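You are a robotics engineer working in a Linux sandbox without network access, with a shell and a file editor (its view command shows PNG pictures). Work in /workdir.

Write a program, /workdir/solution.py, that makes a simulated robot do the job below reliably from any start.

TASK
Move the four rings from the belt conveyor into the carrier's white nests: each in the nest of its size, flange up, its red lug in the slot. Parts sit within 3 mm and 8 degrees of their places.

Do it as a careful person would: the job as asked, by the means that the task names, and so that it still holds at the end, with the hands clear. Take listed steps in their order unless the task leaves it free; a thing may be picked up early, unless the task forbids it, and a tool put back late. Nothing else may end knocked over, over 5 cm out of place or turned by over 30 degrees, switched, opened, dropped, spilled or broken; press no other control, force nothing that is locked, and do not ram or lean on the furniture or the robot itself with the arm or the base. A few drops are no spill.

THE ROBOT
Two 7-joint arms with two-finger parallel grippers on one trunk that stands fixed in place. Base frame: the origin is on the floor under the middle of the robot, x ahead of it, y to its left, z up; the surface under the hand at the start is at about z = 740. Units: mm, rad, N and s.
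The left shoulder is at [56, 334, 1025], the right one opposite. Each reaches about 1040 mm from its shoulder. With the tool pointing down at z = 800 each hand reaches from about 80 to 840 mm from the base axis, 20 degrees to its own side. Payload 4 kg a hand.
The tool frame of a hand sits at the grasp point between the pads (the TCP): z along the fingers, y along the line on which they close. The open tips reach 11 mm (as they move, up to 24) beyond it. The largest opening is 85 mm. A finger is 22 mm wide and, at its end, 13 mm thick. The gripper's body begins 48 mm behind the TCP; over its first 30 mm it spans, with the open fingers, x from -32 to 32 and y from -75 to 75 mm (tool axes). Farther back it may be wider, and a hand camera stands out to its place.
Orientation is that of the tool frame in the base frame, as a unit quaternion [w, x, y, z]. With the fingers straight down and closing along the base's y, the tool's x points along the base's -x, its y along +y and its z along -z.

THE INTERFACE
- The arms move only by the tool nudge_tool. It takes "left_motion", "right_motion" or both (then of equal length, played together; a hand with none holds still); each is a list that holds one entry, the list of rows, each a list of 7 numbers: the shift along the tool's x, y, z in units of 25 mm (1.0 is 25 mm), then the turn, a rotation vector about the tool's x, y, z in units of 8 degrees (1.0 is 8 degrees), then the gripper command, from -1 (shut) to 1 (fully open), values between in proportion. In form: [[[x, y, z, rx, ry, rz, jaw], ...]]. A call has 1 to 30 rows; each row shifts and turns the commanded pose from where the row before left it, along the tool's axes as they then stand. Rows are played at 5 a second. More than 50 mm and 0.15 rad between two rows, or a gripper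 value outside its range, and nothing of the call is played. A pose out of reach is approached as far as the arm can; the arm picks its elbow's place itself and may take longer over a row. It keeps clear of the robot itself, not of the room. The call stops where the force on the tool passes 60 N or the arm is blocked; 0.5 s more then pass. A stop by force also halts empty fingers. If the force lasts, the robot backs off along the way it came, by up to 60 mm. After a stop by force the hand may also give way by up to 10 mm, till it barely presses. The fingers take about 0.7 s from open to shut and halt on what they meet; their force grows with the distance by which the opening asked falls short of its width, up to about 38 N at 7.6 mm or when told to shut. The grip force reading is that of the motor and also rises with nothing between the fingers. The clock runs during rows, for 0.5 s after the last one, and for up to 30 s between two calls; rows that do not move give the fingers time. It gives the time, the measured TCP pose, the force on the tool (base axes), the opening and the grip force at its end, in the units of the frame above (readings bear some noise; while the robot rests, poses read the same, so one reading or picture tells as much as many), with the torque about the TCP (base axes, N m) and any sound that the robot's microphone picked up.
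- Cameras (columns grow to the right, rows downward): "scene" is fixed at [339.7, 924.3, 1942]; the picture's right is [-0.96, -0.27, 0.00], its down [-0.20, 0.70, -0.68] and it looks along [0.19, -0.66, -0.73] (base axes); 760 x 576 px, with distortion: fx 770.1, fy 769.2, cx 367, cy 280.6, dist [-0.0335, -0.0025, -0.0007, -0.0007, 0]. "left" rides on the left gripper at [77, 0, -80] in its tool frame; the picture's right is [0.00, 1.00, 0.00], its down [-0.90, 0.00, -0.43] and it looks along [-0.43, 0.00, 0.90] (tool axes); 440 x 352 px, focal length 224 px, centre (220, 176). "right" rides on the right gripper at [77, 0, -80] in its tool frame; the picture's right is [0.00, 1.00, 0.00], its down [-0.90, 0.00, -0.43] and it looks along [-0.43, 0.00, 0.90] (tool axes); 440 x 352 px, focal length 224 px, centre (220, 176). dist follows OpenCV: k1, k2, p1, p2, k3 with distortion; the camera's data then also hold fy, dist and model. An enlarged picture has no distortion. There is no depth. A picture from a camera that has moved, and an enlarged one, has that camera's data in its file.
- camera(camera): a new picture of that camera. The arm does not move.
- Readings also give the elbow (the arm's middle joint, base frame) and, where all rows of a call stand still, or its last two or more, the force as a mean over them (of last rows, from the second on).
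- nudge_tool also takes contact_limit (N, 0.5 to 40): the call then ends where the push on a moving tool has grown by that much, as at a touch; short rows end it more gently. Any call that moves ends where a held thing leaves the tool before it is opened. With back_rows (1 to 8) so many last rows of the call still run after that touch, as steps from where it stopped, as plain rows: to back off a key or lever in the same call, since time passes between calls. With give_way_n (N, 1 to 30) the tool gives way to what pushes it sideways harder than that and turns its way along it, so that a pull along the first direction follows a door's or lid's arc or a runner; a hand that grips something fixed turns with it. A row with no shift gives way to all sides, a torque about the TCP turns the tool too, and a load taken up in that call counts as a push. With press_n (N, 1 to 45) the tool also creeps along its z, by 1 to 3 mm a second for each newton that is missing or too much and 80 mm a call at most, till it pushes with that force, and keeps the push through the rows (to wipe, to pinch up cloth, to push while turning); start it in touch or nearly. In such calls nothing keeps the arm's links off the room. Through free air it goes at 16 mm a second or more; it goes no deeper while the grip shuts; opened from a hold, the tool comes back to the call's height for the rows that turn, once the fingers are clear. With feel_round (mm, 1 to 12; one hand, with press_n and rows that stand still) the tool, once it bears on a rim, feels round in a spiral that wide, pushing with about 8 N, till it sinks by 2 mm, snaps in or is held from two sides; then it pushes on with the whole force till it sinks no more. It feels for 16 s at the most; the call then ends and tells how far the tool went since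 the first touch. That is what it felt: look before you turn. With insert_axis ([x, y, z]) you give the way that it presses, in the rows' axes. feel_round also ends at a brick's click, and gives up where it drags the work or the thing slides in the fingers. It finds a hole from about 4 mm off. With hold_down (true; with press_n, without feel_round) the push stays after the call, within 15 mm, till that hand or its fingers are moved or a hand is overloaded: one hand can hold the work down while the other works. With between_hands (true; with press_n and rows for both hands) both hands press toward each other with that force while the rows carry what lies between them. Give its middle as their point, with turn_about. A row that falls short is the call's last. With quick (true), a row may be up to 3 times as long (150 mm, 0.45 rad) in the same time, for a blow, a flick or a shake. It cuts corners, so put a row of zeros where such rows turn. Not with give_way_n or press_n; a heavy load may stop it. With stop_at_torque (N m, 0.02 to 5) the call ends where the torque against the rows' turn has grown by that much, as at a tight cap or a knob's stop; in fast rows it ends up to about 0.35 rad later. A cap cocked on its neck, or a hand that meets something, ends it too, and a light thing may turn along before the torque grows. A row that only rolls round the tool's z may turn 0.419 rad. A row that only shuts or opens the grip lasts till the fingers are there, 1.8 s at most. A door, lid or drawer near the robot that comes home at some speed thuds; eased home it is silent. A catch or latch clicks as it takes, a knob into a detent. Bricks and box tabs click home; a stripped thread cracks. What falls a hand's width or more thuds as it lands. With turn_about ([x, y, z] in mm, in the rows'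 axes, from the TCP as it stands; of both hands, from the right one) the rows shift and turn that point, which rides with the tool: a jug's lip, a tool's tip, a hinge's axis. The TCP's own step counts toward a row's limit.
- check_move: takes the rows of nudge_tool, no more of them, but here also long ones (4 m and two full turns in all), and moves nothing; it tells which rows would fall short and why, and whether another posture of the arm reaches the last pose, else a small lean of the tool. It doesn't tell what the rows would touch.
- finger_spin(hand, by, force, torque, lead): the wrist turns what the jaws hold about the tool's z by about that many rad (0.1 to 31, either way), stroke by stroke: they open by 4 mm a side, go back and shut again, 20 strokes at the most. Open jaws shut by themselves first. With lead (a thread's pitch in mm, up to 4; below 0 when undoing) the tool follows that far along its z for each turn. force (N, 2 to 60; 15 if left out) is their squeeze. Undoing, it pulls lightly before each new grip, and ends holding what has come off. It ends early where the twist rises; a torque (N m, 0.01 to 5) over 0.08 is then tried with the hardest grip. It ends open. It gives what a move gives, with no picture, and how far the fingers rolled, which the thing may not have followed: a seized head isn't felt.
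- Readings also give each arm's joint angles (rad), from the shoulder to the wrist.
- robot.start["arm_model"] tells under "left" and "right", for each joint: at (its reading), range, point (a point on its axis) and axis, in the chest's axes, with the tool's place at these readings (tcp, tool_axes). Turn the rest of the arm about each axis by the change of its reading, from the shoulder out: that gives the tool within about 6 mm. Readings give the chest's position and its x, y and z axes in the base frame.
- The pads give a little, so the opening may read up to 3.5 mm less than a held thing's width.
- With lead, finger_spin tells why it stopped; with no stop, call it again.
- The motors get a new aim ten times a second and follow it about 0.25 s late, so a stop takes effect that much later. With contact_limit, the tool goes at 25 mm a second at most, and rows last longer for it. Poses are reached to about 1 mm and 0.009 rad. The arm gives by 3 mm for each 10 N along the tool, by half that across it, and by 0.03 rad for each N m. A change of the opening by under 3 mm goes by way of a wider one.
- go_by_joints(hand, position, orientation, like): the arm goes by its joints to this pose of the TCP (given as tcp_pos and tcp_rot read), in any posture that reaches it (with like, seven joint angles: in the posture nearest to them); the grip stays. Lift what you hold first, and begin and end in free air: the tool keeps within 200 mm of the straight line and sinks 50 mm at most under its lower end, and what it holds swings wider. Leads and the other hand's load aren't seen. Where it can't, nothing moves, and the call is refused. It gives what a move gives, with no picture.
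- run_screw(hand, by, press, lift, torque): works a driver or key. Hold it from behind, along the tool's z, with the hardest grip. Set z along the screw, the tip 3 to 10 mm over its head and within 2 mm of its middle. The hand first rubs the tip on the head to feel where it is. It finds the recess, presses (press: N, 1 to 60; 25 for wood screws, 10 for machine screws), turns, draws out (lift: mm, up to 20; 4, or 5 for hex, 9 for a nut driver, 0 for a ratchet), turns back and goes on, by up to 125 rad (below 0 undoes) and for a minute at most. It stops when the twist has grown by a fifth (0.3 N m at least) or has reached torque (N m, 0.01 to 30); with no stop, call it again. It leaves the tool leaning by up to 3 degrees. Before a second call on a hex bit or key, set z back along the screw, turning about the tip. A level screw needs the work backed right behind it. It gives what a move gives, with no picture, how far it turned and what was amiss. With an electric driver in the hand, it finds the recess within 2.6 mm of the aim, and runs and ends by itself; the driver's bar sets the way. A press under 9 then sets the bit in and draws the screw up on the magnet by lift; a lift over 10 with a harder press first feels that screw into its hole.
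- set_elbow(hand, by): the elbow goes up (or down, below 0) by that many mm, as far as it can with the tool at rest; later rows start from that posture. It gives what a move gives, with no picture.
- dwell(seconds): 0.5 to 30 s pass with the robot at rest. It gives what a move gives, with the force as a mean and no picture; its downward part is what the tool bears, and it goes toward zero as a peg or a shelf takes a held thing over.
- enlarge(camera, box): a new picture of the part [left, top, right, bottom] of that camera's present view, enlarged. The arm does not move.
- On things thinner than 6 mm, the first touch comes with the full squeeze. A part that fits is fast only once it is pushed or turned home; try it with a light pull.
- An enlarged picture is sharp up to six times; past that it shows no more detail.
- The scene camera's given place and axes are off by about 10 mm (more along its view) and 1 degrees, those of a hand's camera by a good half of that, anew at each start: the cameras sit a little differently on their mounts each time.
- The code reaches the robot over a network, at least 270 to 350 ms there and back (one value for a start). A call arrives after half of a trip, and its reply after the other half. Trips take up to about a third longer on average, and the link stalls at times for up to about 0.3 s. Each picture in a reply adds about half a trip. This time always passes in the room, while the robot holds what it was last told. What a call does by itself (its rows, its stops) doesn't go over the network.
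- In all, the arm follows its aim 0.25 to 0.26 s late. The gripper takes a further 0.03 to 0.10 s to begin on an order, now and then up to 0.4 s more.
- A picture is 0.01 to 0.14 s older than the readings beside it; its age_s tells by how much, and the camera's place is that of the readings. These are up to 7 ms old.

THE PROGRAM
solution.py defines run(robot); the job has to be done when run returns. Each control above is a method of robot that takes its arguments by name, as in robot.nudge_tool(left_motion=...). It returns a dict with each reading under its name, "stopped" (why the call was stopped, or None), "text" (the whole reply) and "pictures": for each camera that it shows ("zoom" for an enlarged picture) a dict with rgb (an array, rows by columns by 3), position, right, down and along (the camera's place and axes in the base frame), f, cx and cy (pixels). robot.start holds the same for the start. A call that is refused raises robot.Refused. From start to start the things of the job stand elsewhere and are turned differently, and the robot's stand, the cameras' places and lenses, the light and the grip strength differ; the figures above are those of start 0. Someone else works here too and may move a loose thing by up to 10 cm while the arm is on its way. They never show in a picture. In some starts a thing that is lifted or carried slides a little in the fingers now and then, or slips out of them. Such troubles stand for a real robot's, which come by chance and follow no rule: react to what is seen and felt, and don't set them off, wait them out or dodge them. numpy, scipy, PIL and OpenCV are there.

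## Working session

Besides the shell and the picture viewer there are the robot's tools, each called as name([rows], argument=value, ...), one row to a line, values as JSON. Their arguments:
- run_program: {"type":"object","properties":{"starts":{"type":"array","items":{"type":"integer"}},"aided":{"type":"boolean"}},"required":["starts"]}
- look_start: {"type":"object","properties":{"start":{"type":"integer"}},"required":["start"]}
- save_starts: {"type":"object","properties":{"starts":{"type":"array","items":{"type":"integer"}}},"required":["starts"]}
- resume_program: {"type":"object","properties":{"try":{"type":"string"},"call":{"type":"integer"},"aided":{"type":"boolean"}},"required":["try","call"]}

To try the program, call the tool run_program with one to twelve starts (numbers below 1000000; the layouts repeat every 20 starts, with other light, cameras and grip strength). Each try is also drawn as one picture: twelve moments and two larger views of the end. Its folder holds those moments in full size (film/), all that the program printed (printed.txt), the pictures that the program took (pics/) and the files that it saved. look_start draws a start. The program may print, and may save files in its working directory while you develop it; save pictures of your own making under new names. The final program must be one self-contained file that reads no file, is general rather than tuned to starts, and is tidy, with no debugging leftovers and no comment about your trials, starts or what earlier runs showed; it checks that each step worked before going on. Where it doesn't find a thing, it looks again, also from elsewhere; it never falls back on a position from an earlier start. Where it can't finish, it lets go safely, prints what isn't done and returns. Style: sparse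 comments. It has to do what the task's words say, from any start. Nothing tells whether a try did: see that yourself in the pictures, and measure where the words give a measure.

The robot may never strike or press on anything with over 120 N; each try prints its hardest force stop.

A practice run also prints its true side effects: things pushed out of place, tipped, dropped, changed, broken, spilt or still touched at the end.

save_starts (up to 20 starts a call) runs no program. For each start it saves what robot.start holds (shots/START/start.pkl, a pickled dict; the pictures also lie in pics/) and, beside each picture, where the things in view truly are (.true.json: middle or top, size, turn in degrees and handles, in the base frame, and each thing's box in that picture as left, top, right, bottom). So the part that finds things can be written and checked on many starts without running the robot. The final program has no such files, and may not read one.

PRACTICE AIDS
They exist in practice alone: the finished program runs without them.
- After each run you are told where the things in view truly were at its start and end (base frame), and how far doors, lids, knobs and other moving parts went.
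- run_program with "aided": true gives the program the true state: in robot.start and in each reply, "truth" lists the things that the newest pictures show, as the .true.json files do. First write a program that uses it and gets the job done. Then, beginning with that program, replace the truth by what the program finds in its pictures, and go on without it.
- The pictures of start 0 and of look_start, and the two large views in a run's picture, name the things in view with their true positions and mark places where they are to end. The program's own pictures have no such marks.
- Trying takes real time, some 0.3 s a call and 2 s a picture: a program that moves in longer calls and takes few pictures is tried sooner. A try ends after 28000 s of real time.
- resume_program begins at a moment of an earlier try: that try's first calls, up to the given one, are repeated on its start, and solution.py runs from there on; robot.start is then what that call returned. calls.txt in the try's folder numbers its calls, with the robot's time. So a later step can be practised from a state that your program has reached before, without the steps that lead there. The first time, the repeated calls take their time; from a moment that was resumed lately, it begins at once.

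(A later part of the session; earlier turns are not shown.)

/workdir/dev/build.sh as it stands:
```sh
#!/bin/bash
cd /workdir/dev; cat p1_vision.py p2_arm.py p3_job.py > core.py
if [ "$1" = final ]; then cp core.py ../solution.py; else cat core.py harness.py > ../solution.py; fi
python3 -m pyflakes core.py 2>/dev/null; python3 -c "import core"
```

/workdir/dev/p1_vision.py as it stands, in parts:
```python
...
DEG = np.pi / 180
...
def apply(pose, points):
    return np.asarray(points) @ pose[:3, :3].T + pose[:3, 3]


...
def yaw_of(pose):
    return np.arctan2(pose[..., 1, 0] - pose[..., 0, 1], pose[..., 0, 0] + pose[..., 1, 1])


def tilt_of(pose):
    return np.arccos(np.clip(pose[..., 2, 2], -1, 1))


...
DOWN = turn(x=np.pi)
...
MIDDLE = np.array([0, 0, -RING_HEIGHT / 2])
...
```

```bash
cd /workdir/dev; cat p3_job.py; cat harness.py
```

```text
# ---------------------------------------------------------------- the job

Plan = namedtuple("Plan", "arm grip tool")

# Where a held ring may go, the best first: into its nest, or onto a free spot at one of these tilts.
SEAT, STAND, LIE = (), (0, 12 * DEG), (84 * DEG, 100 * DEG)


class Job:
    def __init__(self, robot):
        self.arms = [Arm(robot, side) for side in ("left", "right")]
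        self.nests, self.rings = {}, {}
        self.belt, self.belt_half, self.barrier = None, None, None
        self.spurned = []

    def use(self, arm):
        """One arm works while the other waits at its side."""
        for other in self.arms:
            if other is not arm:
                other.park()
        self.arm = arm
        return arm

    def nearest_arm(self, place):
        return min(self.arms, key=lambda arm: np.linalg.norm(arm.shoulder[:2] - place[:2]))

    def look_down(self, place, height=BELT + 260, arm=None):
        """Bring a hand's camera above place, or as near as it gets, and take a picture."""
        arm, options = self.use(arm or self.nearest_arm(place)), []
        for lean, pull in itertools.product((20, 10, 0, -10), np.arange(0, 0.5, 0.04)):
            attitude = DOWN @ turn(y=lean * DEG)
            camera = np.r_[place[:2] + pull * (arm.shoulder - np.r_[place[:2], 0])[:2], height]
            pose = shift(*(camera - apply(attitude, MOUNT[:3, 3]))) @ attitude
            options.append((arm.strain(pose) + 60 * pull - lean / 3, pose))
        arm.opening = OPEN
        arm.travel(min(options, key=lambda option: option[0])[1])
        return arm.look()

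    @staticmethod
    def sweep(near):
        """Camera places that cover the table within reach, the nearest first."""
        places = corners((380, 520, 660), (-450, -150, 150, 450), [0])[:, :2]
        return sorted(places, key=lambda place: np.linalg.norm((place - near[:2]) * [2, 1]))

    # ---- what is where

    @property
    def carrier(self):
        """The carrier's frame: y along the row of nests, x away from the robot."""
        places = np.array([pose[:2, 3] for pose in self.nests.values()])
        across = np.linalg.svd(places - places.mean(0))[2][1]
        return upright(*places.mean(0), PLATE, np.arctan(across[1] / across[0]))

    def seat(self, size):
        return self.nests[size] @ shift(z=RING_HEIGHT - NEST_HEIGHT)

    def seated(self, size):
        if size not in self.rings:
            return False
        seat, pose = self.seat(size), self.rings[size]
        return apart(seat, pose) < 4 and abs(pose[2, 3] - seat[2, 3]) < 3 and angle_between(seat, pose) < 6 * DEG

    def terrain(self, without):
        """Everything on the table but one ring."""
        length = self.belt_half + 15
        boxes = [((0, 0, 0), (60, length)), ((-48, 0, 3), (12, length)), ((48, 0, 3), (12, length))]
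        if self.barrier is not None:
            y, end = self.barrier, np.sign(self.barrier)
            boxes += [((0, y + 34.5 * end, 22), (60, 7)), ((-46, y, 25), (7, 12)), ((52, y, 30), (11, 13)),
                      ((90, y - 50 * end, 12), (30, 80))]
        if without not in self.rings or apply(inv(self.belt), self.rings[without][:3, 3])[0] < 60:
            behind = ((105, 45), (130, 96), (160, 165), (200, 300))  # room left for what stands behind the belt
            boxes += [((x + 100, 0, z), (100, length)) for x, z in behind]
        blocks = [Block(self.belt @ shift(*top), half) for top, half in boxes] + [Block(self.carrier, (55, 210))]
        blocks += [Block(pose, radius=NESTS[size].radius, hole=NESTS[size].bore) for size, pose in self.nests.items()]
        for size, pose in self.rings.items():
            blocks += ring_blocks(size, pose) if size != without else []
        return Terrain(blocks)

    def note(self, size, pose):
        middle = apply(pose, MIDDLE)
        self.rings = {other: place for other, place in self.rings.items()
                      if np.linalg.norm(apply(place, MIDDLE) - middle) > 25}
        self.rings[size] = pose

    def explain(self, view, without):
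        for size, pose in self.nests.items():
            view.explain(NESTS[size], pose)
        for size, pose in self.rings.items():
            if size != without:
                view.explain(RINGS[size], pose)
        return view

    # ---- finding things

    def find_nests(self):
        first = [arm.view_of(arm.lens) for arm in self.arms]
        found = []
        for count, view in enumerate(itertools.chain(first, map(self.look_down, self.sweep(np.array([500, 0]))))):
            found += spot_nests(view).items()
            self.nests = {size: fit.pose for size, fit in distinct(found, lambda fit: fit.quality).items()}
            if count > 0 and len(self.nests) == 4:
                return
        raise Setback("the carrier's four nests weren't found")

    def calibrate_camera(self, arm):
        self.use(arm)
        for height in (150, 180, 130):
            sense, sightings = np.sign(arm.wrist_roll) or 1, []
            for roll in (125, 15, -95):
                arm.travel(arm.rolled(self.carrier[:3, 3] + [0, 25 * arm.outward, height], sense * roll * DEG))
                view = arm.look()
                fits = {size: fit for size, fit in spot_nests(view).items() if apart(fit.pose, self.nests[size]) < 35}
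                sightings += [(view, fits)] if len(fits) > 1 else []
            result = calibrate(sightings, self.nests) if len(sightings) > 1 else None
            if result:
                arm.mount = arm.mount @ result[0]
                self.nests.update(result[1])
                return
        raise Setback(f"the {arm.side} camera's views of the nests don't agree")

    def take_in(self, view):
        """Note the rings that stand on the belt, with a close look at each that is new or has moved."""
        def on_belt(place, within):
            return self.belt is None or abs(apply(inv(self.belt), place)[0]) < within

        for cap in cap_spots(view):
            known = [view.project(apply(pose, RINGS[size].cap)) for size, pose in self.rings.items()]
            if on_belt(cap, 75) and all(np.linalg.norm(view.project(cap) - k) > 8 * view.scale(cap) for k in known):
                for size, fit in spot_rings(self.arm.zoom(cap, 60)).items():
                    if on_belt(fit.pose[:3, 3], 45):
                        self.note(size, upright(*fit.pose[:2, 3], BELT + RING_HEIGHT, yaw_of(fit.pose)))

    def survey(self):
        """Find the carrier, true up both cameras on it, and find the conveyor and the rings."""
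        self.find_nests()
        views = []
        for arm in self.arms:
            self.calibrate_camera(arm)
            for y in (110, 330):
                views.append(self.look_down(apply(self.carrier, [100, y * arm.outward, 0]), arm=arm))
                self.take_in(views[-1])
        for place in self.sweep(np.array([700, 0])):
            found = spot_belt(views, self.carrier)
            if found:
                self.belt, self.belt_half = found
                self.barrier = spot_barrier(views, self.belt, self.rings.values())
                return
            views.append(self.look_down(place))
        raise Setback("the conveyor wasn't found")

    def inspect(self, size, middle, guess=None, needed=0.7):
        """A close look for a ring in any attitude. Notes it and returns whether it is there."""
        view = self.explain(self.arm.zoom(middle, RINGS[size].radius + 22), size)
        terrain, slack = self.terrain(size), 4 + np.linalg.norm(middle - view.eye) / 40
        fit = locate(view, size, middle, lambda pose: terrain.bears(apply(pose, ring_points(size)[:-4]), slack), guess)
        if fit is None:
            return False
        agrees = guess is not None and apart(fit.pose, guess) < 6 and fit.pose[:3, 2] @ guess[:3, 2] > 0.98
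        if fit.quality < (0.55 if agrees else needed):
            return False
        self.note(size, level(view, size, fit.pose))
        return True

    def hunt(self, view, size, near, needed):
        """Look through a wide picture for a ring in any attitude."""
        terrain = self.terrain(size)
        spots = apply(self.belt, corners(np.arange(-300, 100, 60), np.arange(-600, 601, 60), [0]))
        spots = np.vstack([spots] + [pose[:3, 3] for pose in self.rings.values()])
        spots[:, 2] = terrain.ground(spots) + 21
        spots = spots[view.shows(view.project(spots)) & (np.linalg.norm(spots - view.eye, axis=1) < 430)]
        self.explain(view, size)
        found = [(merit, apply(pose, MIDDLE)) for spot in spots for merit, pose in scan(view, size, spot, 33)]
        found.sort(key=lambda item: np.linalg.norm(item[1][:2] - near[:2]) / 4000 - item[0])
        tried = []
        for merit, middle in found:
            if merit > 0.24 and len(tried) < 4 and all(np.linalg.norm(middle - other) > 20 for other in tried):
                tried.append(middle)
                if self.inspect(size, middle, needed=needed):
                    return

    def search(self, size, near, needed):
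        for place in [near[:2] - [40, 0]] + self.sweep(near):
            view = self.look_down(place, BELT + 220)
            self.take_in(view)
            if size not in self.rings:
                self.hunt(view, size, near, needed)
            if size in self.rings:
                return
        raise Setback("it isn't to be seen")

    def refresh(self, size):
        """Look again at a ring and its neighbours."""
        self.take_in(self.arm.look())
        pose = self.rings.get(size)
        if pose is None or not self.inspect(size, apply(pose, MIDDLE), pose):
            self.rings.pop(size, None)
            raise Setback("it is no longer where it was")

    def see_held(self, view, size, hold):
        """The pose of a ring between the fingers, where it may have slid or pivoted; None if unclear."""
        def between(pose):
            middle = apply(inv(view.tool) @ pose, MIDDLE)
            skew = (inv(view.tool) @ pose)[1, 2] - inv(hold)[1, 2]
            return abs(middle[1]) < 10 and np.linalg.norm(middle) < 45 and abs(skew) < 0.3

        guess = view.tool @ inv(hold)
        fit = locate(self.explain(view, size), size, apply(guess, MIDDLE), between, guess)
        return fit.pose if fit is not None and fit.quality > 0.58 else None

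    # ---- planning

    def free_spots(self, size, terrain):
        """Level places with room round them, on the belt and on the table beyond the carrier's ends."""
        along = np.arange(70 - self.belt_half, self.belt_half - 70, 40)
        spots = np.vstack([apply(self.belt, corners([0], along, [0])),
                           apply(at_height(self.carrier, TABLE), corners([10], (-300, -265, 265, 300), [0]))])
        return spots[terrain.ground(spots, RINGS[size].radius + 24) < spots[:, 2] + 4]

    def destinations(self, arm, size, hold, start, stage, terrain):
        """(cost, tool pose) for each way to put the held ring down at this stage, the cheapest first."""
        if stage == SEAT:
            tools = (self.seat(size) @ hold)[None]
            costs = np.where(tilt_of(tools @ DOWN) < 33 * DEG, arm.strain(shift(z=50) @ tools) / 2, np.inf)
        else:
            hinge, angle = unit(np.cross(hold[2, :3], [0, 0, -1])), tilt_of(hold @ DOWN)
            stands = np.array([upright(*spot, yaw * DEG) for spot in self.free_spots(size, terrain)
                               for yaw in range(0, 360, 20)]).reshape(-1, 4, 4)
            tools, costs = [], []
            for extra, tilt in enumerate(stage):
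                attitude = DOWN @ turn(*hinge * (angle - tilt))
                points = apply(attitude @ inv(hold), ring_points(size))
                tools.append(stands @ shift(*-points[:, :2].mean(0), -points[:, 2].min()) @ attitude)
                rings = tools[-1] @ inv(hold)
                awkward = 6 * np.maximum(rings[:, 0, 2], 0) if stage == LIE else apart(rings, self.nests[size]) / 60
                costs.append(4 * extra + awkward + apart(rings, start) / 40 + abs(stands[:, 2, 3] + 30 - start[2, 3]) / 20)
            tools, costs = np.concatenate(tools), np.concatenate(costs)
        costs = costs + arm.strain(tools) + abs(arm.posture(tools).roll - arm.posture(start).roll) / 2
        hand = hand_points(2 * RINGS[size].radius, 2 * RINGS[size].radius + 12)
        for i in np.argsort(costs)[:60]:
            room = terrain.clearance(apply(shift(z=3) @ tools[i], hand)) if costs[i] < np.inf else 0
            if room > (2.5 if stage == SEAT else 8):
                yield costs[i] + 2 * max(0, 6 - room), tools[i]

    def route(self, arm, size, hold, start, goal, terrain):
        """Tool poses that carry a ring to just above goal, low over whatever it passes; None if out of reach."""
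        ring = apply(inv(hold), ring_points(size))
        points = np.vstack([ring, hand_points(2 * RINGS[size].radius)])
        margin = 8 if max(tilt_of(start @ inv(hold)), tilt_of(goal @ inv(hold))) < 25 * DEG else 18
        swing, end = arm.swing(start, goal), at_height(goal, start[2, 3])
        (xa, ya, z), (xb, yb, _) = apply(inv(self.carrier), [start[:3, 3], end[:3, 3]])
        options = []
        for via in [[]] + [apply(self.carrier, [[xa, y, z], [xb, y, z]]) for y in np.linspace(ya, yb, 4)]:
            poses = np.array([start] + glide(start, end, 15, swing, via))
            swept = apply_each(poses, points)
            lifts = (terrain.ground(swept, 12) + margin - swept[..., 2]).max(1)
            steps = np.arange(len(poses))
            poses[:, 2, 3] += (lifts - 20 * np.maximum(abs(steps - steps[:, None]) - 1, 0)).max(1)
            carried = apply_each(poses, ring)
            fall = carried[..., 2].min(1) - terrain.ground(carried.mean(1))
            if arm.posture(poses).spare.min() > 10:
                last = shift(z=lifts[-1]) @ end
                options.append(((1 + (fall / 20) ** 2).sum(), list(poses), last))
        if not options:
            return None
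        _, poses, last = min(options, key=lambda option: option[0])
        return glide(start, poses[0], 12) + poses[1:] + glide(poses[-1], last, 12)

    def way(self, size, hold, start, stages):
        """The best stage that the arm can reach with this hold: the stage, the tool's goal and the route."""
        arm, terrain = self.arm, self.terrain(size)
        for stage in stages:
            for _, goal in itertools.islice(self.destinations(arm, size, hold, start, stage, terrain), 0, 24, 3):
                route = self.route(arm, size, hold, start, goal, terrain)
                if route and arm.can_follow([start] + route + [goal]):
                    return stage, goal, route
        raise Setback("there is no place to take it to with this grip")

    def plan(self, size):
        """The arm and the grip that take the ring farthest toward its nest."""
        terrain, grips = self.terrain(size), grips_of(size)
        holds = np.array([grip.hold for grip in grips])
        tools = self.rings[size] @ holds
        costs = np.array([arm.strain(tools) + arm.strain(shift(z=50) @ tools) / 2 for arm in self.arms])
        costs += np.array([grip.cost for grip in grips]) + 20 * abs(tools[:, 2, 1])
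        for arm, row in zip(self.arms, costs):
            row -= 4 * ((apart(tools, arm.pose) < 15) & (angle_between(tools, arm.pose) < 12 * DEG))
            for tool in [tool for other, tool in self.spurned if other is arm]:
                row += 25 * ((apart(tools, tool) < 15) & (angle_between(tools, tool) < 20 * DEG))
        for stage in (SEAT, STAND, LIE):
            lean = np.min([abs(tilt_of(holds @ DOWN) - tilt) for tilt in stage or [0]], 0) / DEG
            least = costs + np.where(lean < (33 if stage == SEAT else 73), lean / 6 + np.maximum(lean - 45, 0) / 4, np.inf)
            rated = []
            for a, g in zip(*np.unravel_index(np.argsort(least, None), least.shape)):
                if least[a, g] == np.inf or len(rated) >= (40 if stage == SEAT else 25):
                    break
                arm, grip = self.arms[a], grips[g]
                room = terrain.clearance(apply(tools[g], hand_points(grip.width, grip.opening)))
                if room > 2:
                    for cost, goal in itertools.islice(self.destinations(arm, size, grip.hold, tools[g], stage, terrain), 1):
                        rated.append((costs[a, g] + cost + 2 * max(0, 6 - room), Plan(arm, grip, tools[g]), goal))
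            for _, plan, goal in sorted(rated, key=lambda item: item[0]):
                if self.route(plan.arm, size, plan.grip.hold, plan.tool, goal, terrain):
                    return plan
        raise Setback("no grip reaches it")

    # ---- handling

    def above(self, size, plan, gap):
        """The plan's tool pose, raised till the finger tips are gap above the ring."""
        top = apply(self.rings[size], ring_points(size))[:, 2].max()
        return shift(z=top + gap - (plan.tool @ shift(z=tip_reach(plan.grip.opening)))[2, 3]) @ plan.tool

    def approach(self, size):
        """Bring a hand over the ring and look again. Returns the plan, or None if the ring is in its nest."""
        plan = self.plan(size)
        for _ in range(6):
            self.spurned.append((plan.arm, plan.tool))
            self.use(plan.arm).opening = plan.grip.opening
            self.arm.travel(self.above(size, plan, 24))
            self.refresh(size)
            self.spurned.pop()
            if self.seated(size):
                return None
            plan = self.plan(size)
            if plan.arm is self.arm and apart(plan.tool, self.arm.pose) < 12 \
                    and angle_between(plan.tool, self.arm.pose) < 17 * DEG:
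                self.spurned.append((plan.arm, plan.tool))
                self.way(size, plan.grip.hold, plan.tool, (SEAT, STAND, LIE))
                return plan
        raise Setback("it keeps moving")

    def pick(self, size, plan):
        arm, grip = plan.arm, plan.grip
        arm.opening = grip.opening
        arm.line(self.above(size, plan, 10), pace=10)
        if arm.line(plan.tool, pace=4, contact_limit=6):
            raise Setback("the fingers met something on their way down")
        middle = apply(self.rings[size], MIDDLE)
        seen = self.see_held(arm.zoom(middle, RINGS[size].radius + 20), size, inv(self.rings[size]) @ arm.pose)
        if seen is None or np.linalg.norm(apply(seen, MIDDLE) - middle) > 8:
            raise Setback("it isn't between the fingers")
        error = apply(seen, MIDDLE) - apply(arm.pose @ inv(grip.hold), MIDDLE)
        if np.hypot(*error[:2]) > 1.5:
            arm.line(shift(*error[:2]) @ arm.pose, contact_limit=6)
        arm.set_opening(0)
        if not -4.5 < arm.width - grip.width < 7:
            arm.set_opening(grip.opening)
            raise Setback("the fingers didn't close on it")
        arm.hold, self.spurned = inv(seen) @ arm.pose, []
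        del self.rings[size]
        arm.line(shift(z=10) @ arm.pose, pace=5)

    def gauge(self, size, *places):
        """See how the ring sits in the fingers now, in a picture that also shows these places."""
        arm = self.arm
        view = arm.zoom([apply(arm.pose @ inv(arm.hold), MIDDLE), *places], RINGS[size].radius + 16)
        held = self.see_held(view, size, arm.hold)
        arm.hold = arm.hold if held is None else inv(held) @ view.tool
        return view

    def sight(self, size):
        """Gauge the held ring and find its nest in the same picture. Returns the nest's pose."""
        view = self.gauge(size, self.nests[size][:3, 3])
        view.cover(apply(view.tool @ inv(self.arm.hold), ring_points(size) * [1.06, 1.06, 1.03]))
        guesses = [self.nests[size] @ shift(x, y) for x, y in itertools.product((-3, 0, 3), repeat=2)]
        nest = best_fit(view, NESTS[size], guesses, (3, 3, 1.5, 0.005, 0.005, 0.02))
        return nest.pose if nest.quality > 0.5 and apart(nest.pose, self.nests[size]) < 7 else self.nests[size]

    def insert(self, size):
        arm, foot = self.arm, shift(z=-RING_HEIGHT)
        for _ in range(3):
            for _ in range(4):
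                nest = self.sight(size)
                error = step_between(nest @ shift(z=5), arm.pose @ inv(arm.hold) @ foot)
                if np.hypot(*error[:2]) < 0.7 and abs(error[2]) < 4 and np.linalg.norm(error[3:]) < 1.5 * DEG:
                    break
                poised = nest @ shift(z=RING_HEIGHT + 5) @ arm.hold
                if tilt_of(poised @ DOWN) > 38 * DEG or arm.line(poised, pace=5, contact_limit=8):
                    raise Setback("it can't be brought square over its nest")
            arm.line(nest @ shift(z=RING_HEIGHT - NEST_HEIGHT - 2) @ arm.hold, pace=2.5, contact_limit=14)
            self.gauge(size)
            reached = inv(nest) @ arm.pose @ inv(arm.hold) @ foot
            if reached[2, 3] < 4.5 - NEST_HEIGHT and tilt_of(reached) < 5 * DEG:
                return
            arm.line(shift(z=8 - reached[2, 3]) @ arm.pose, pace=6)
        raise Setback("it doesn't go into its nest")

    def let_go(self, size):
        arm = self.arm
        self.rings[size] = arm.pose @ inv(arm.hold)
        arm.set_opening(arm.width + 14)
        arm.line(shift(z=50) @ arm.pose, pace=12)

    def deliver(self, size, stages):
        """Put the held ring into its nest or, failing that, down where it can be gripped anew."""
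        arm = self.arm
        for _ in range(2):
            self.gauge(size)
            stage, goal, route = self.way(size, arm.hold, arm.pose, stages)
            arm.follow(route)
            if stage == SEAT:
                self.insert(size)
                break
        else:
            arm.line(shift(z=-6) @ goal, pace=3, contact_limit=5)
        self.let_go(size)

    def recover(self, size):
        """Get the hand empty after a setback."""
        arm = self.arm
        for careful in (True, False):
            try:
                if arm.hold is not None and careful:
                    self.deliver(size, (STAND, LIE))
                elif arm.hold is not None:
                    arm.line(at_height(arm.pose, TABLE + 10), pace=4, contact_limit=5)
                    self.let_go(size)
            except Setback as setback:
                print(f"{NAMES[size]} ring: {setback}")

    def load(self, size):
        near, searches = self.belt[:3, 3], [0.7, 0.58]
        for _ in range(14):
            try:
                if size not in self.rings:
                    needed = searches.pop(0)
                    self.search(size, near, needed)
                    searches.insert(0, needed)
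                plan = None if self.seated(size) else self.approach(size)
                if plan is None:
                    return
                self.pick(size, plan)
                self.deliver(size, (SEAT, STAND, LIE))
                pose = self.rings[size]
                if not self.inspect(size, apply(pose, MIDDLE), pose):
                    del self.rings[size]
                    raise Setback("it isn't where it was put down")
            except Setback as setback:
                print(f"{NAMES[size]} ring: {setback}")
                self.recover(size)
                if not searches:
                    return
                near = near if len(searches) == 1 else self.arm.pose[:3, 3]

    def check(self):
        """A last look at every nest. Returns the sizes that aren't in theirs."""
        self.look_down(apply(self.carrier, [-30, 0, 0]), BELT + 210)
        for size in range(4):
            seat = self.seat(size)
            if self.seated(size) and not self.inspect(size, apply(seat, MIDDLE), seat):
                del self.rings[size]
        return [size for size in range(4) if not self.seated(size)]

    def work(self):
        self.survey()
        for _ in range(3):
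            for size in range(4):
                self.load(size)
            if not self.check():
                break
        for arm in self.arms:
            arm.park()


def run(robot):
    Job(robot).work()


# ---- development harness
import pickle, time, functools
np.set_printoptions(precision=2, suppress=True, linewidth=200)
import builtins
_LOG = open('log.txt', 'w') if __name__ != 'core' else None
def _log(*a): builtins.print(*a, file=_LOG, flush=True)
def print(*a): _log('>>>', *a); builtins.print(f'[{_T[0]:.0f}]', *[str(x)[:150] for x in a])
_REC = []
_T = [0.0]
def _p(T):
    return f"({T[0,3]:.1f},{T[1,3]:.1f},{T[2,3]:.1f} yaw {yaw_of(T)/DEG:.1f} tilt {min(tilt_of(T),np.pi-tilt_of(T))/DEG:.1f})"
def _f(x):
    if isinstance(x, Fit): return f"q{x.quality:.2f}{_p(x.pose)}"
    if isinstance(x, Plan): return str(tuple(x.grip))
    if isinstance(x, np.ndarray) and x.shape == (4, 4): return _p(x)
    if isinstance(x, dict): return '{' + ', '.join(f"{k}:{_f(v)}" for k, v in x.items()) + '}'
    if isinstance(x, tuple): return '(' + ', '.join(_f(v) for v in x) + ')'
    if isinstance(x, list): return '[' + ', '.join(_f(v) for v in x) + ']'
    if isinstance(x, (Arm, View, Job)): return ''
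    return str(x)
def _slim(a):
    if isinstance(a, View):
        return dict(view=1, rgb=a.rgb.astype(np.uint8), f=a.f, centre=a.centre, tool=a.tool, pose=a.pose, mask=a.mask.copy())
    if isinstance(a, (Job, Arm)): return None
    if isinstance(a, Fit): return ('fit', a.pose, a.quality)
    if isinstance(a, dict): return {k: _slim(v) for k, v in a.items()}
    if isinstance(a, (tuple, list)): return [_slim(v) for v in a]
    if isinstance(a, Shape): return (type(a).__name__, a.bore)
    return a
def _wrap(owner, name, record=False):
    fn = owner[name] if isinstance(owner, dict) else getattr(owner, name, None)
    if fn is None: return
    def w(*a, **k):
        t = time.process_time()
        try:
            r = fn(*a, **k)
        except Setback as e:
            _log(f"[{_T[0]:.0f}] {name} SETBACK {e}"); raise
        _log(f"[{_T[0]:.0f}] {name} -> {_f(r)} ({time.process_time()-t:.1f}s)")
        if record: _REC.append((name, _T[0], _slim(a), _slim(r)))
        return r
    if isinstance(owner, dict): owner[name] = w
    else: setattr(owner, name, w)
for _n in ('spot_nests', 'spot_rings', 'spot_conveyor', 'spot_fallen'):
    if _n in globals(): _wrap(globals(), _n, True)
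_wrap(globals(), 'calibrate')
for _n in ('plan', 'pick', 'sight', 'insert', 'load', 'search'): _wrap(Job, _n)
_wrap(Job, 'see_ring', True)
class _Spy:
    def __init__(s, robot): s._r = robot; s.start = robot.start; s.Refused = robot.Refused; s.n = 0
    def __getattr__(s, name):
        def call(**k):
            r = getattr(s._r, name)(**k); s.n += 1
            if 'time' in r: _T[0] = r['time']
            if name == 'nudge_tool':
                h = 'left' if 'left_motion' in k else 'right'
                extra = {a: b for a, b in r.items() if not a.startswith(('left_', 'right_', 'chest', 'left joints', 'right joints')) and a not in ('text', 'time', 'pictures', 'truth') and b}
                _log(f"   #{s.n} {h[0]} {len(k[h+'_motion'][0])}r", r[h + '_tcp_pos'], 'F', r[h + '_contact_force'], 'w', r[h + '_width'], 'q', np.round(r[h + '_joint angles'], 1), k.get('contact_limit', ''), str(extra)[:230] if extra else '')
            elif name not in ('camera', 'enlarge'): _log(f"   #{s.n}", name, r['text'][:400])
            if 'truth' in r and name == 'enlarge':
                _log('      truth', [(t['name'][:8], t['centre'], t['yaw'], t['tilt']) for t in r['truth'] if 'ring' in t['name']])
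            return r
        return call
_run = run
def run(robot):
    try:
        _run(_Spy(robot))
    finally:
        pickle.dump(_REC, open('rec.pkl', 'wb'))
```

```bash
cd /workdir/dev; cat > harness.py <<'EOF'


# ---- development harness
import pickle, time, functools
np.set_printoptions(precision=2, suppress=True, linewidth=200)
import builtins
_LOG = open('log.txt', 'w') if __name__ != 'core' else None
def _log(*a): builtins.print(*a, file=_LOG, flush=True)
def print(*a): _log('>>>', *a); builtins.print(f'[{_T[0]:.0f}]', *[str(x)[:150] for x in a])
_REC = []
_T = [0.0]
def _p(T):
    return f"({T[0,3]:.1f},{T[1,3]:.1f},{T[2,3]:.1f} yaw {yaw_of(T if T[2,2]>0 else T@DOWN)/DEG:.1f} tilt {tilt_of(T)/DEG:.1f})"
def _f(x):
    if isinstance(x, Fit): return f"q{x.quality:.2f}{_p(x.pose)}c{np.round(apply(x.pose, MIDDLE),1)}"
    if isinstance(x, Plan): return f"{x.arm.side} cost {x.grip.cost:.1f} w{x.grip.width} o{x.grip.opening} hold{_p(x.grip.hold)} tool{_p(x.tool)}"
    if isinstance(x, np.ndarray) and x.shape == (4, 4): return _p(x)
    if isinstance(x, dict): return '{' + ', '.join(f"{k}:{_f(v)}" for k, v in x.items()) + '}'
    if isinstance(x, tuple): return '(' + ', '.join(_f(v) for v in x) + ')'
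    if isinstance(x, list): return '[' + ', '.join(_f(v) for v in x) + ']' if len(x) < 5 else f'[{len(x)} items]'
    if isinstance(x, (Arm, View, Job)): return ''
    if isinstance(x, float): return f'{x:.2f}'
    return str(x)
def _slim(a):
    if isinstance(a, View):
        return dict(view=1, rgb=a.rgb.astype(np.uint8), f=a.f, centre=a.centre, tool=a.tool, pose=a.pose, mask=a.mask.copy(), explained=a.explained.copy())
    if isinstance(a, (Job, Arm)) or callable(a): return None
    if isinstance(a, Fit): return ('fit', a.pose, a.quality)
    if isinstance(a, dict): return {k: _slim(v) for k, v in a.items()}
    if isinstance(a, (tuple, list, type({}.values()))): return [_slim(v) for v in a]
    if isinstance(a, Shape): return (type(a).__name__, a.bore)
    return a
def _wrap(owner, name, record=False, enter=False):
    fn = owner[name] if isinstance(owner, dict) else getattr(owner, name, None)
    if fn is None: return
    def w(*a, **k):
        t = time.process_time()
        if enter: _log(f"[{_T[0]:.0f}] {name}...", [_f(x) for x in a[1:]])
        try:
            r = fn(*a, **k)
        except Setback as e:
            _log(f"[{_T[0]:.0f}] {name} SETBACK {e}"); raise
        tag = f' R{len(_REC)}' if record else ''
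        _log(f"[{_T[0]:.0f}] {name}{tag} -> {_f(r)} ({time.process_time()-t:.1f}s)")
        if record: _REC.append((name, _T[0], _slim(a), _slim(r), _TRUTH[0]))
        return r
    if isinstance(owner, dict): owner[name] = w
    else: setattr(owner, name, w)
_TRUTH = [None]
for _n in ('spot_nests', 'spot_rings', 'spot_belt', 'spot_barrier', 'locate'):
    if _n in globals(): _wrap(globals(), _n, True)
for _n in ('calibrate', 'level'): _wrap(globals(), _n)
for _n in ('plan', 'sight', 'inspect', 'way', 'check'): _wrap(Job, _n)
for _n in ('pick', 'insert', 'load', 'search', 'recover', 'deliver'): _wrap(Job, _n, enter=True)
_wrap(Job, 'hunt', True)
class _Spy:
    def __init__(s, robot): s._r = robot; s.start = robot.start; s.Refused = robot.Refused; s.n = 0
    def __getattr__(s, name):
        def call(**k):
            r = getattr(s._r, name)(**k); s.n += 1
            if 'time' in r: _T[0] = r['time']
            if name == 'nudge_tool':
                h = 'left' if 'left_motion' in k else 'right'
                extra = {a: b for a, b in r.items() if not a.startswith(('left_', 'right_', 'chest', 'left joints', 'right joints')) and a not in ('text', 'time', 'pictures', 'truth') and b}
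                _log(f"   #{s.n} {h[0]} {len(k[h+'_motion'][0])}r", r[h + '_tcp_pos'], 'F', r[h + '_contact_force'], 'w', r[h + '_width'], 'q', np.round(r[h + '_joint angles'], 1), k.get('contact_limit', ''), str(extra)[:230] if extra else '')
            elif name == 'check_move':
                if 'fall short' in r['text']: _log(f"   #{s.n}", name, r['text'][:300])
            elif name not in ('camera', 'enlarge'): _log(f"   #{s.n}", name, r['text'][:400])
            if 'truth' in r and name in ('enlarge', 'camera'):
                _TRUTH[0] = [t for t in r['truth'] if 'ring' in t['name']]
                if name == 'enlarge': _log(f'   #{s.n} zoom', [(t['name'][:8], t['centre'], t['yaw'], t['tilt']) for t in _TRUTH[0]])
            return r
        return call
_run = run
def run(robot):
    try:
        _run(_Spy(robot))
    finally:
        pickle.dump(_REC, open('rec.pkl', 'wb'))
EOF
./build.sh; ls ../runs | tail -3
```

```text
008_start8
008_start9
009_start0
```

run_program(starts=[0], aided=true)

```text
start 0: the program ran to its end; ended at 251 s after 139 calls; force stops 0; side effects: none; picture: runs/010_start0/film.png
truly, at the start (base frame, mm): smallest lugged ring middle [657.0, -218.0, 817.0], turned 7.0 degrees; small lugged ring middle [687.0, 227.0, 817.0], turned 119.0 degrees; large lugged ring middle [677.0, 130.0, 817.0], turned -101.0 degrees; largest lugged ring middle [669.0, -19.0, 817.0], turned 110.0 degrees; nest carrier middle [505.0, -100.0, 751.0], turned -90.0 degrees
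truly, at the end (base frame, mm): smallest lugged ring middle [506.0, -50.0, 769.0], turned 0.0 degrees; small lugged ring middle [505.0, -249.0, 769.0], turned 90.0 degrees; large lugged ring middle [505.0, 48.0, 769.0], turned -90.0 degrees; largest lugged ring middle [504.0, -150.0, 769.0], turned -180.0 degrees
```

```bash
cd /workdir/runs/010_start0; cut -c1-250 log.txt | grep -v '^   #.*r \[' | head -120
```

```text
[0] spot_nests R0 -> {} (0.1s)
[0] spot_nests R1 -> {2:q0.84(511.6,51.5,764.1 yaw -89.7 tilt 0.2)c[511.6  51.6 747.1], 0:q0.79(511.1,-49.6,764.2 yaw 0.4 tilt 0.2)c[511.1 -49.5 747.2], 1:q0.75(510.6,-250.8,764.1 yaw 91.2 tilt 0.2)c[ 510.7 -250.8  747.1], 3:q0.72(510.8,-150.3,764.3 
[11] spot_nests R2 -> {1:q0.94(495.6,-243.5,760.5 yaw 91.0 tilt 0.1)c[ 495.6 -243.5  743.5], 3:q0.89(495.9,-144.6,759.8 yaw 179.0 tilt 0.2)c[ 495.9 -144.6  742.8], 0:q0.79(496.5,-44.9,759.2 yaw 0.2 tilt 0.2)c[496.5 -44.9 742.2]} (0.3s)
[15] spot_nests R3 -> {1:q0.90(511.1,-245.3,757.7 yaw 89.7 tilt 0.1)c[ 511.1 -245.3  740.7], 0:q0.78(512.8,-46.0,758.7 yaw 0.5 tilt 0.0)c[512.8 -46.  741.7], 2:q0.76(513.3,54.0,758.6 yaw 129.3 tilt 0.1)c[513.3  54.  741.6]} (0.2s)
[19] spot_nests R4 -> {3:q0.88(507.3,-158.5,758.1 yaw 179.7 tilt 0.2)c[ 507.3 -158.5  741.1], 0:q0.86(507.4,-58.8,758.6 yaw 0.6 tilt 0.1)c[507.4 -58.8 741.6], 2:q0.66(507.8,40.5,758.6 yaw 87.4 tilt 0.1)c[507.8  40.5 741.6]} (0.2s)
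[19] calibrate -> None (0.2s)
[22] spot_nests R5 -> {1:q0.92(500.8,-257.2,759.3 yaw 90.3 tilt 0.0)c[ 500.8 -257.2  742.3], 2:q0.88(502.4,41.3,759.0 yaw -90.7 tilt 0.1)c[502.4  41.3 742. ], 0:q0.86(501.9,-58.0,759.0 yaw 0.0 tilt 0.1)c[501.9 -58.  742. ], 3:q0.82(501.4,-157.7,758.7
[26] spot_nests R6 -> {2:q0.83(514.5,50.5,758.1 yaw -89.3 tilt 0.1)c[514.5  50.4 741.1], 0:q0.75(514.3,-49.6,758.7 yaw 0.2 tilt 0.0)c[514.3 -49.6 741.7]} (0.2s)
[31] spot_nests R7 -> {0:q0.87(501.9,-42.1,758.5 yaw -0.2 tilt 0.0)c[501.9 -42.1 741.5], 2:q0.84(502.2,57.5,757.9 yaw -90.4 tilt 0.1)c[502.2  57.6 740.9], 3:q0.82(501.6,-141.5,758.8 yaw 179.3 tilt 0.1)c[ 501.6 -141.5  741.8]} (0.3s)
[31] calibrate -> ((6.6,6.3,-2.5 yaw -0.0 tilt 0.2), {0:(505.0,-49.8,762.5 yaw 0.0 tilt 0.0), 1:(504.5,-249.7,762.5 yaw 90.3 tilt 0.0), 2:(505.3,50.1,762.5 yaw -90.1 tilt 0.0), 3:(504.8,-149.7,762.5 yaw 179.8 tilt 0.0)}) (0.2s)
   #16 zoom [('smallest', [657.0, -218.0, 817.0], 7.0, 0), ('small lu', [687.0, 227.0, 817.0], 119.0, 0), ('large lu', [677.0, 130.0, 817.0], -101.0, 0), ('largest ', [669.0, -19.0, 817.0], 110.0, 0)]
[34] spot_rings R8 -> {2:q0.79(678.4,130.3,833.9 yaw -101.0 tilt 0.5)c[678.5 130.5 816.9]} (0.2s)
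   #17 zoom [('smallest', [657.0, -218.0, 817.0], 7.0, 0), ('small lu', [687.0, 227.0, 817.0], 119.0, 0), ('large lu', [677.0, 130.0, 817.0], -101.0, 0), ('largest ', [669.0, -19.0, 817.0], 110.0, 0)]
[34] spot_rings R9 -> {3:q0.78(670.2,-21.1,833.5 yaw 109.7 tilt 0.0)c[670.2 -21.1 816.5]} (0.2s)
   #20 zoom [('smallest', [657.0, -218.0, 817.0], 7.0, 0), ('small lu', [687.0, 227.0, 817.0], 119.0, 0), ('large lu', [677.0, 130.0, 817.0], -101.0, 0), ('largest ', [669.0, -19.0, 817.0], 110.0, 0)]
[38] spot_rings R10 -> {1:q0.86(687.9,224.8,833.5 yaw 118.2 tilt 0.4)c[688.  224.8 816.5]} (0.2s)
[48] spot_nests R11 -> {1:q0.93(508.2,-252.5,764.9 yaw 89.9 tilt 0.2)c[ 508.2 -252.5  747.9], 2:q0.93(508.3,48.0,765.4 yaw -90.2 tilt 0.4)c[508.4  48.  748.4], 3:q0.87(508.1,-152.1,765.4 yaw -180.0 tilt 0.3)c[ 508.2 -152.2  748.4], 0:q0.83(508.1,-52.
[53] spot_nests R12 -> {1:q0.87(501.3,-253.4,764.9 yaw 90.4 tilt 0.3)c[ 501.3 -253.5  747.9], 3:q0.86(501.6,-152.7,764.9 yaw 179.5 tilt 0.3)c[ 501.6 -152.7  747.9]} (0.2s)
[57] spot_nests R13 -> {2:q0.86(503.0,54.3,764.8 yaw -91.0 tilt 0.4)c[503.   54.5 747.8], 0:q0.84(503.3,-47.2,765.5 yaw -1.0 tilt 0.2)c[503.2 -47.1 748.5]} (0.2s)
[57] calibrate -> ((1.3,-2.1,0.9 yaw -0.2 tilt 0.6), {0:(504.6,-50.4,762.5 yaw -0.3 tilt 0.0), 1:(504.7,-250.4,762.5 yaw 90.2 tilt 0.0), 2:(504.6,49.6,762.5 yaw -90.6 tilt 0.0), 3:(504.6,-150.4,762.5 yaw 179.9 tilt 0.0)}) (0.1s)
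   #30 zoom [('smallest', [657.0, -218.0, 817.0], 7.0, 0), ('small lu', [687.0, 227.0, 817.0], 119.0, 0), ('large lu', [677.0, 130.0, 817.0], -101.0, 0), ('largest ', [669.0, -19.0, 817.0], 110.0, 0)]
[61] spot_rings R14 -> {0:q0.85(655.4,-217.7,833.4 yaw 7.5 tilt 2.0)c[ 655.9 -217.9  816.4]} (0.2s)
   #31 zoom [('smallest', [657.0, -218.0, 817.0], 7.0, 0), ('small lu', [687.0, 227.0, 817.0], 119.0, 0), ('large lu', [677.0, 130.0, 817.0], -101.0, 0), ('largest ', [669.0, -19.0, 817.0], 110.0, 0)]
[61] spot_rings R15 -> {} (0.2s)
[65] spot_belt R16 -> ((667.1,-87.9,800.0 yaw 0.0 tilt 0.0), 377.50) (0.6s)
[65] spot_barrier R17 -> -362.76 (0.0s)
[65] load... ['0']
[65] plan -> right cost 0.0 w38.0 o54 hold(0.0,0.0,3.5 yaw 0.0 tilt 180.0) tool(655.4,-217.7,837.5 yaw 7.5 tilt 180.0) (0.1s)
   #36 zoom [('smallest', [657.0, -218.0, 817.0], 7.0, 0), ('small lu', [687.0, 227.0, 817.0], 119.0, 0), ('large lu', [677.0, 130.0, 817.0], -101.0, 0), ('largest ', [669.0, -19.0, 817.0], 110.0, 0)]
[69] locate R18 -> q0.96(654.5,-217.2,834.7 yaw 7.0 tilt 0.5)c[ 654.4 -217.3  817.7] (0.9s)
[69] level -> (654.1,-217.3,834.0 yaw 7.0 tilt 0.0) (0.0s)
[69] inspect -> True (0.9s)
[69] plan -> right cost 0.0 w38.0 o54 hold(0.0,0.0,3.5 yaw 0.0 tilt 180.0) tool(654.1,-217.3,837.5 yaw 7.0 tilt 180.0) (0.1s)
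[69] way -> ((), (504.6,-50.4,789.5 yaw -0.3 tilt 180.0), [24 items]) (0.0s)
[69] pick... ['0', 'right cost 0.0 w38.0 o54 hold(0.0,0.0,3.5 yaw 0.0 tilt 180.0) tool(654.1,-217.3,837.5 yaw 7.0 tilt 180.0)']
   #40 zoom [('smallest', [657.0, -218.0, 817.0], 7.0, 0), ('small lu', [687.0, 227.0, 817.0], 119.0, 0), ('large lu', [677.0, 130.0, 817.0], -101.0, 0), ('largest ', [669.0, -19.0, 817.0], 110.0, 0)]
[75] locate R19 -> q0.92(656.2,-218.0,833.7 yaw 7.3 tilt 0.8)c[ 655.9 -218.   816.7] (0.9s)
[80] pick -> None (0.9s)
[80] deliver... ['0', '((), (0, 0.21), (1.47, 1.75))']
   #44 zoom [('smallest', [659.0, -217.0, 825.0], 7.0, 0), ('small lu', [687.0, 227.0, 817.0], 119.0, 0), ('large lu', [677.0, 130.0, 817.0], -101.0, 0), ('largest ', [669.0, -19.0, 817.0], 110.0, 0)]
[80] locate R20 -> q0.99(657.0,-216.5,843.2 yaw 7.3 tilt 0.9)c[ 656.8 -216.4  826.2] (0.8s)
[80] way -> ((), (503.6,-50.9,790.2 yaw -0.5 tilt 179.3), [24 items]) (0.0s)
[88] insert... ['0']
   #47 zoom [('smallest', [507.0, -51.0, 786.0], -1.0, 1), ('small lu', [687.0, 227.0, 817.0], 119.0, 0), ('large lu', [677.0, 130.0, 817.0], -101.0, 0), ('largest ', [669.0, -19.0, 817.0], 110.0, 0)]
[88] locate R21 -> q1.04(505.5,-50.4,803.8 yaw -0.6 tilt 0.3)c[505.6 -50.4 786.8] (0.8s)
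[88] sight -> (504.8,-49.1,763.3 yaw 0.1 tilt 0.1) (0.9s)
   #49 zoom [('smallest', [507.0, -51.0, 785.0], 0.0, 1), ('small lu', [687.0, 227.0, 817.0], 119.0, 0), ('large lu', [677.0, 130.0, 817.0], -101.0, 0), ('largest ', [669.0, -19.0, 817.0], 110.0, 0)]
[90] locate R22 -> q1.02(504.8,-49.5,802.4 yaw -0.2 tilt 0.2)c[504.7 -49.5 785.4] (0.8s)
[90] sight -> (504.5,-48.8,763.0 yaw 0.2 tilt 0.1) (0.8s)
   #51 zoom [('smallest', [506.0, -50.0, 786.0], 0.0, 1), ('small lu', [687.0, 227.0, 817.0], 119.0, 0), ('large lu', [677.0, 130.0, 817.0], -101.0, 0), ('largest ', [669.0, -19.0, 817.0], 110.0, 0)]
[92] locate R23 -> q1.04(504.1,-49.0,802.0 yaw -0.1 tilt 0.3)c[504.  -49.1 785.1] (0.8s)
[92] sight -> (505.2,-49.4,762.6 yaw 0.1 tilt 0.0) (0.9s)
   #53 zoom [('smallest', [508.0, -49.0, 784.0], 1.0, 1), ('small lu', [687.0, 227.0, 817.0], 119.0, 0), ('large lu', [677.0, 130.0, 817.0], -101.0, 0), ('largest ', [669.0, -19.0, 817.0], 110.0, 0)]
[95] locate R24 -> q1.00(505.7,-49.2,801.9 yaw 0.6 tilt 0.2)c[505.8 -49.2 784.9] (0.9s)
[95] sight -> (504.6,-49.8,763.3 yaw 0.1 tilt 0.1) (1.0s)
   #56 zoom [('smallest', [506.0, -50.0, 769.0], 0.0, 0), ('small lu', [687.0, 227.0, 817.0], 119.0, 0), ('large lu', [677.0, 130.0, 817.0], -101.0, 0), ('largest ', [669.0, -19.0, 817.0], 110.0, 0)]
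[100] locate R25 -> q0.99(504.4,-50.0,785.6 yaw 0.3 tilt 0.5)c[504.3 -50.1 768.6] (0.9s)
[100] insert -> None (4.4s)
[104] deliver -> None (5.3s)
   #59 zoom [('smallest', [506.0, -50.0, 769.0], 0.0, 0), ('small lu', [687.0, 227.0, 817.0], 119.0, 0), ('large lu', [677.0, 130.0, 817.0], -101.0, 0), ('largest ', [669.0, -19.0, 817.0], 110.0, 0)]
[104] locate R26 -> q0.94(504.2,-51.0,786.3 yaw 0.2 tilt 0.9)c[503.9 -51.  769.3] (0.9s)
[104] level -> (504.0,-51.0,786.0 yaw 0.2 tilt 0.0) (0.0s)
[104] inspect -> True (0.9s)
[104] load -> None (8.3s)
[104] load... ['1']
[104] plan -> left cost 0.3 w44.0 o60 hold(1.0,0.0,2.6 yaw 0.0 tilt 168.0) tool(687.4,225.7,836.6 yaw 118.2 tilt 168.0) (0.2s)
   #63 zoom [('smallest', [506.0, -50.0, 769.0], 0.0, 0), ('small lu', [688.0, 257.0, 817.0], 121.0, 0), ('large lu', [677.0, 130.0, 817.0], -101.0, 0), ('largest ', [669.0, -19.0, 817.0], 110.0, 0)]
[115] spot_rings R27 -> {1:q0.79(688.6,255.5,834.9 yaw 121.2 tilt 0.3)c[688.6 255.4 817.9]} (0.3s)
   #64 zoom [('smallest', [506.0, -50.0, 769.0], 0.0, 0), ('small lu', [688.0, 257.0, 817.0], 121.0, 0), ('large lu', [677.0, 130.0, 817.0], -101.0, 0), ('largest ', [669.0, -19.0, 817.0], 110.0, 0)]
[115] locate R28 -> q0.95(688.7,255.3,835.0 yaw 121.2 tilt 0.4)c[688.7 255.2 818. ] (0.8s)
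[115] level -> (688.9,255.0,834.0 yaw 121.1 tilt 0.0) (0.0s)
[115] inspect -> True (0.9s)
[115] plan -> left cost 0.3 w44.0 o60 hold(1.0,0.0,2.6 yaw 0.0 tilt 168.0) tool(688.4,255.8,836.6 yaw 121.1 tilt 168.0) (0.2s)
   #67 zoom [('smallest', [506.0, -50.0, 769.0], 0.0, 0), ('small lu', [688.0, 257.0, 817.0], 121.0, 0), ('large lu', [677.0, 130.0, 817.0], -101.0, 0), ('largest ', [669.0, -19.0, 817.0], 110.0, 0)]
[119] spot_rings R29 -> {1:q0.86(689.3,255.0,834.1 yaw 120.8 tilt 0.7)c[689.3 254.8 817.1]} (0.2s)
   #68 zoom [('smallest', [506.0, -50.0, 769.0], 0.0, 0), ('small lu', [688.0, 257.0, 817.0], 121.0, 0), ('large lu', [677.0, 130.0, 817.0], -101.0, 0), ('largest ', [669.0, -19.0, 817.0], 110.0, 0)]
[119] spot_rings R30 -> {1:q0.85(689.3,255.1,834.1 yaw 120.9 tilt 0.6)c[689.3 255.  817.1]} (0.2s)
   #69 zoom [('smallest', [506.0, -50.0, 769.0], 0.0, 0), ('small lu', [688.0, 257.0, 817.0], 121.0, 0), ('large lu', [677.0, 130.0, 817.0], -101.0, 0), ('largest ', [669.0, -19.0, 817.0], 110.0, 0)]
[119] locate R31 -> q0.96(689.3,255.2,834.0 yaw 120.9 tilt 0.6)c[689.4 255.1 817. ] (0.8s)
[119] level -> (689.3,255.3,834.0 yaw 120.9 tilt 0.0) (0.0s)
[119] inspect -> True (0.9s)
[119] plan -> left cost 0.3 w44.0 o60 hold(1.0,0.0,2.6 yaw 0.0 tilt 168.0) tool(688.8,256.1,836.6 yaw 120.9 tilt 168.0) (0.1s)
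[119] way -> ((), (504.7,-249.4,788.6 yaw 90.2 tilt 168.0), [48 items]) (0.0s)
[119] pick... ['1', 'left cost 0.3 w44.0 o60 hold(1.0,0.0,2.6 yaw 0.0 tilt 168.0) tool(688.8,256.1,836.6 yaw 120.9 tilt 168.0)']
   #73 zoom [('smallest', [506.0, -50.0, 769.0], 0.0, 0), ('small lu', [688.0, 257.0, 817.0], 121.0, 0), ('large lu', [677.0, 130.0, 817.0], -101.0, 0), ('largest ', [669.0, -19.0, 817.0], 110.0, 0)]
[126] locate R32 -> q0.87(689.4,255.7,834.0 yaw 120.7 tilt 0.4)c[689.4 255.6 817. ] (0.8s)
[131] pick -> None (0.9s)
[131] deliver... ['1', '((), (0, 0.21), (1.47, 1.75))']
   #76 zoom [('smallest', [506.0, -50.0, 769.0], 0.0, 0), ('small lu', [688.0, 255.0, 827.0], 121.0, 0), ('large lu', [677.0, 130.0, 817.0], -101.0, 0), ('largest ', [669.0, -19.0, 817.0], 110.0, 0)]
[131] locate R33 -> q0.99(688.9,254.0,843.9 yaw 120.7 tilt 0.9)c[689.  253.8 826.9] (1.1s)
[131] way -> ((), (504.6,-249.6,788.5 yaw 90.5 tilt 168.8), [48 items]) (0.1s)
[144] insert... ['1']
   #80 zoom [('smallest', [506.0, -50.0, 769.0], 0.0, 0), ('small lu', [505.0, -245.0, 787.0], 91.0, 1), ('large lu', [677.0, 130.0, 817.0], -101.0, 0), ('largest ', [669.0, -19.0, 817.0], 110.0, 0)]
[144] locate R34 -> q0.98(504.5,-248.5,804.7 yaw 90.1 tilt 0.3)c[ 504.5 -248.4  787.7] (0.8s)
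[144] sight -> (504.5,-251.3,763.1 yaw 89.8 tilt 0.1) (0.9s)
   #82 zoom [('smallest', [506.0, -50.0, 769.0], 0.0, 0), ('small lu', [505.0, -250.0, 785.0], 90.0, 1), ('large lu', [677.0, 130.0, 817.0], -101.0, 0), ('largest ', [669.0, -19.0, 817.0], 110.0, 0)]
[147] locate R35 -> q0.97(504.5,-251.8,802.0 yaw 89.6 tilt 0.2)c[ 504.4 -251.8  785. ] (0.9s)
[147] sight -> (504.6,-250.0,762.9 yaw 89.9 tilt 0.1) (0.9s)
   #84 zoom [('smallest', [506.0, -50.0, 769.0], 0.0, 0), ('small lu', [506.0, -249.0, 785.0], 91.0, 1), ('large lu', [677.0, 130.0, 817.0], -101.0, 0), ('largest ', [669.0, -19.0, 817.0], 110.0, 0)]
[149] locate R36 -> q0.97(505.1,-250.1,801.7 yaw 90.1 tilt 0.1)c[ 505.1 -250.1  784.7] (1.0s)
[149] sight -> (504.4,-249.6,762.5 yaw 90.0 tilt 0.1) (1.1s)
   #86 zoom [('smallest', [506.0, -50.0, 769.0], 0.0, 0), ('small lu', [504.0, -248.0, 785.0], 91.0, 1), ('large lu', [677.0, 130.0, 817.0], -101.0, 0), ('largest ', [669.0, -19.0, 817.0], 110.0, 0)]
[152] locate R37 -> q0.98(504.4,-250.2,801.9 yaw 90.1 tilt 0.1)c[ 504.4 -250.2  784.9] (1.3s)
[152] sight -> (505.0,-250.4,762.9 yaw 89.9 tilt 0.1) (1.4s)
   #88 zoom [('smallest', [506.0, -50.0, 769.0], 0.0, 0), ('small lu', [505.0, -249.0, 769.0], 91.0, 0), ('large lu', [677.0, 130.0, 817.0], -101.0, 0), ('largest ', [669.0, -19.0, 817.0], 110.0, 0)]
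[156] locate R38 -> q0.91(504.9,-251.3,784.6 yaw 89.6 tilt 0.6)c[ 504.8 -251.5  767.6] (1.3s)
[156] insert -> None (5.6s)
[161] deliver -> None (6.8s)
   #91 zoom [('smallest', [506.0, -50.0, 769.0], 0.0, 0), ('small lu', [505.0, -249.0, 769.0], 90.0, 0), ('large lu', [677.0, 130.0, 817.0], -101.0, 0), ('largest ', [669.0, -19.0, 817.0], 110.0, 0)]
[161] locate R39 -> q0.92(504.0,-252.0,784.3 yaw 90.6 tilt 1.5)c[ 503.7 -252.3  767.3] (0.9s)
[161] level -> (504.0,-250.8,786.0 yaw 90.5 tilt 0.0) (0.0s)
[161] inspect -> True (1.0s)
[161] load -> None (11.7s)
[161] load... ['2']
[161] plan -> left cost 0.0 w50.0 o66 hold(0.0,0.0,1.8 yaw 0.0 tilt 180.0) tool(678.4,130.3,835.8 yaw -101.0 tilt 180.0) (0.1s)
   #94 zoom [('smallest', [506.0, -50.0, 769.0], 0.0, 0), ('small lu', [505.0, -249.0, 769.0], 90.0, 0), ('large lu', [677.0, 130.0, 817.0], -101.0, 0), ('largest ', [669.0, -19.0, 817.0], 110.0, 0)]
[169] locate R40 -> q0.96(678.2,131.1,833.0 yaw -101.0 tilt 0.4)c[678.2 131.3 816. ] (0.8s)
[169] level -> (678.1,130.8,834.0 yaw -101.3 tilt 0.0) (0.0s)
[169] inspect -> True (0.9s)
[169] plan -> left cost 0.0 w50.0 o66 hold(0.0,0.0,1.8 yaw 0.0 tilt 180.0) tool(678.1,130.8,835.8 yaw -101.3 tilt 180.0) (0.1s)
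```

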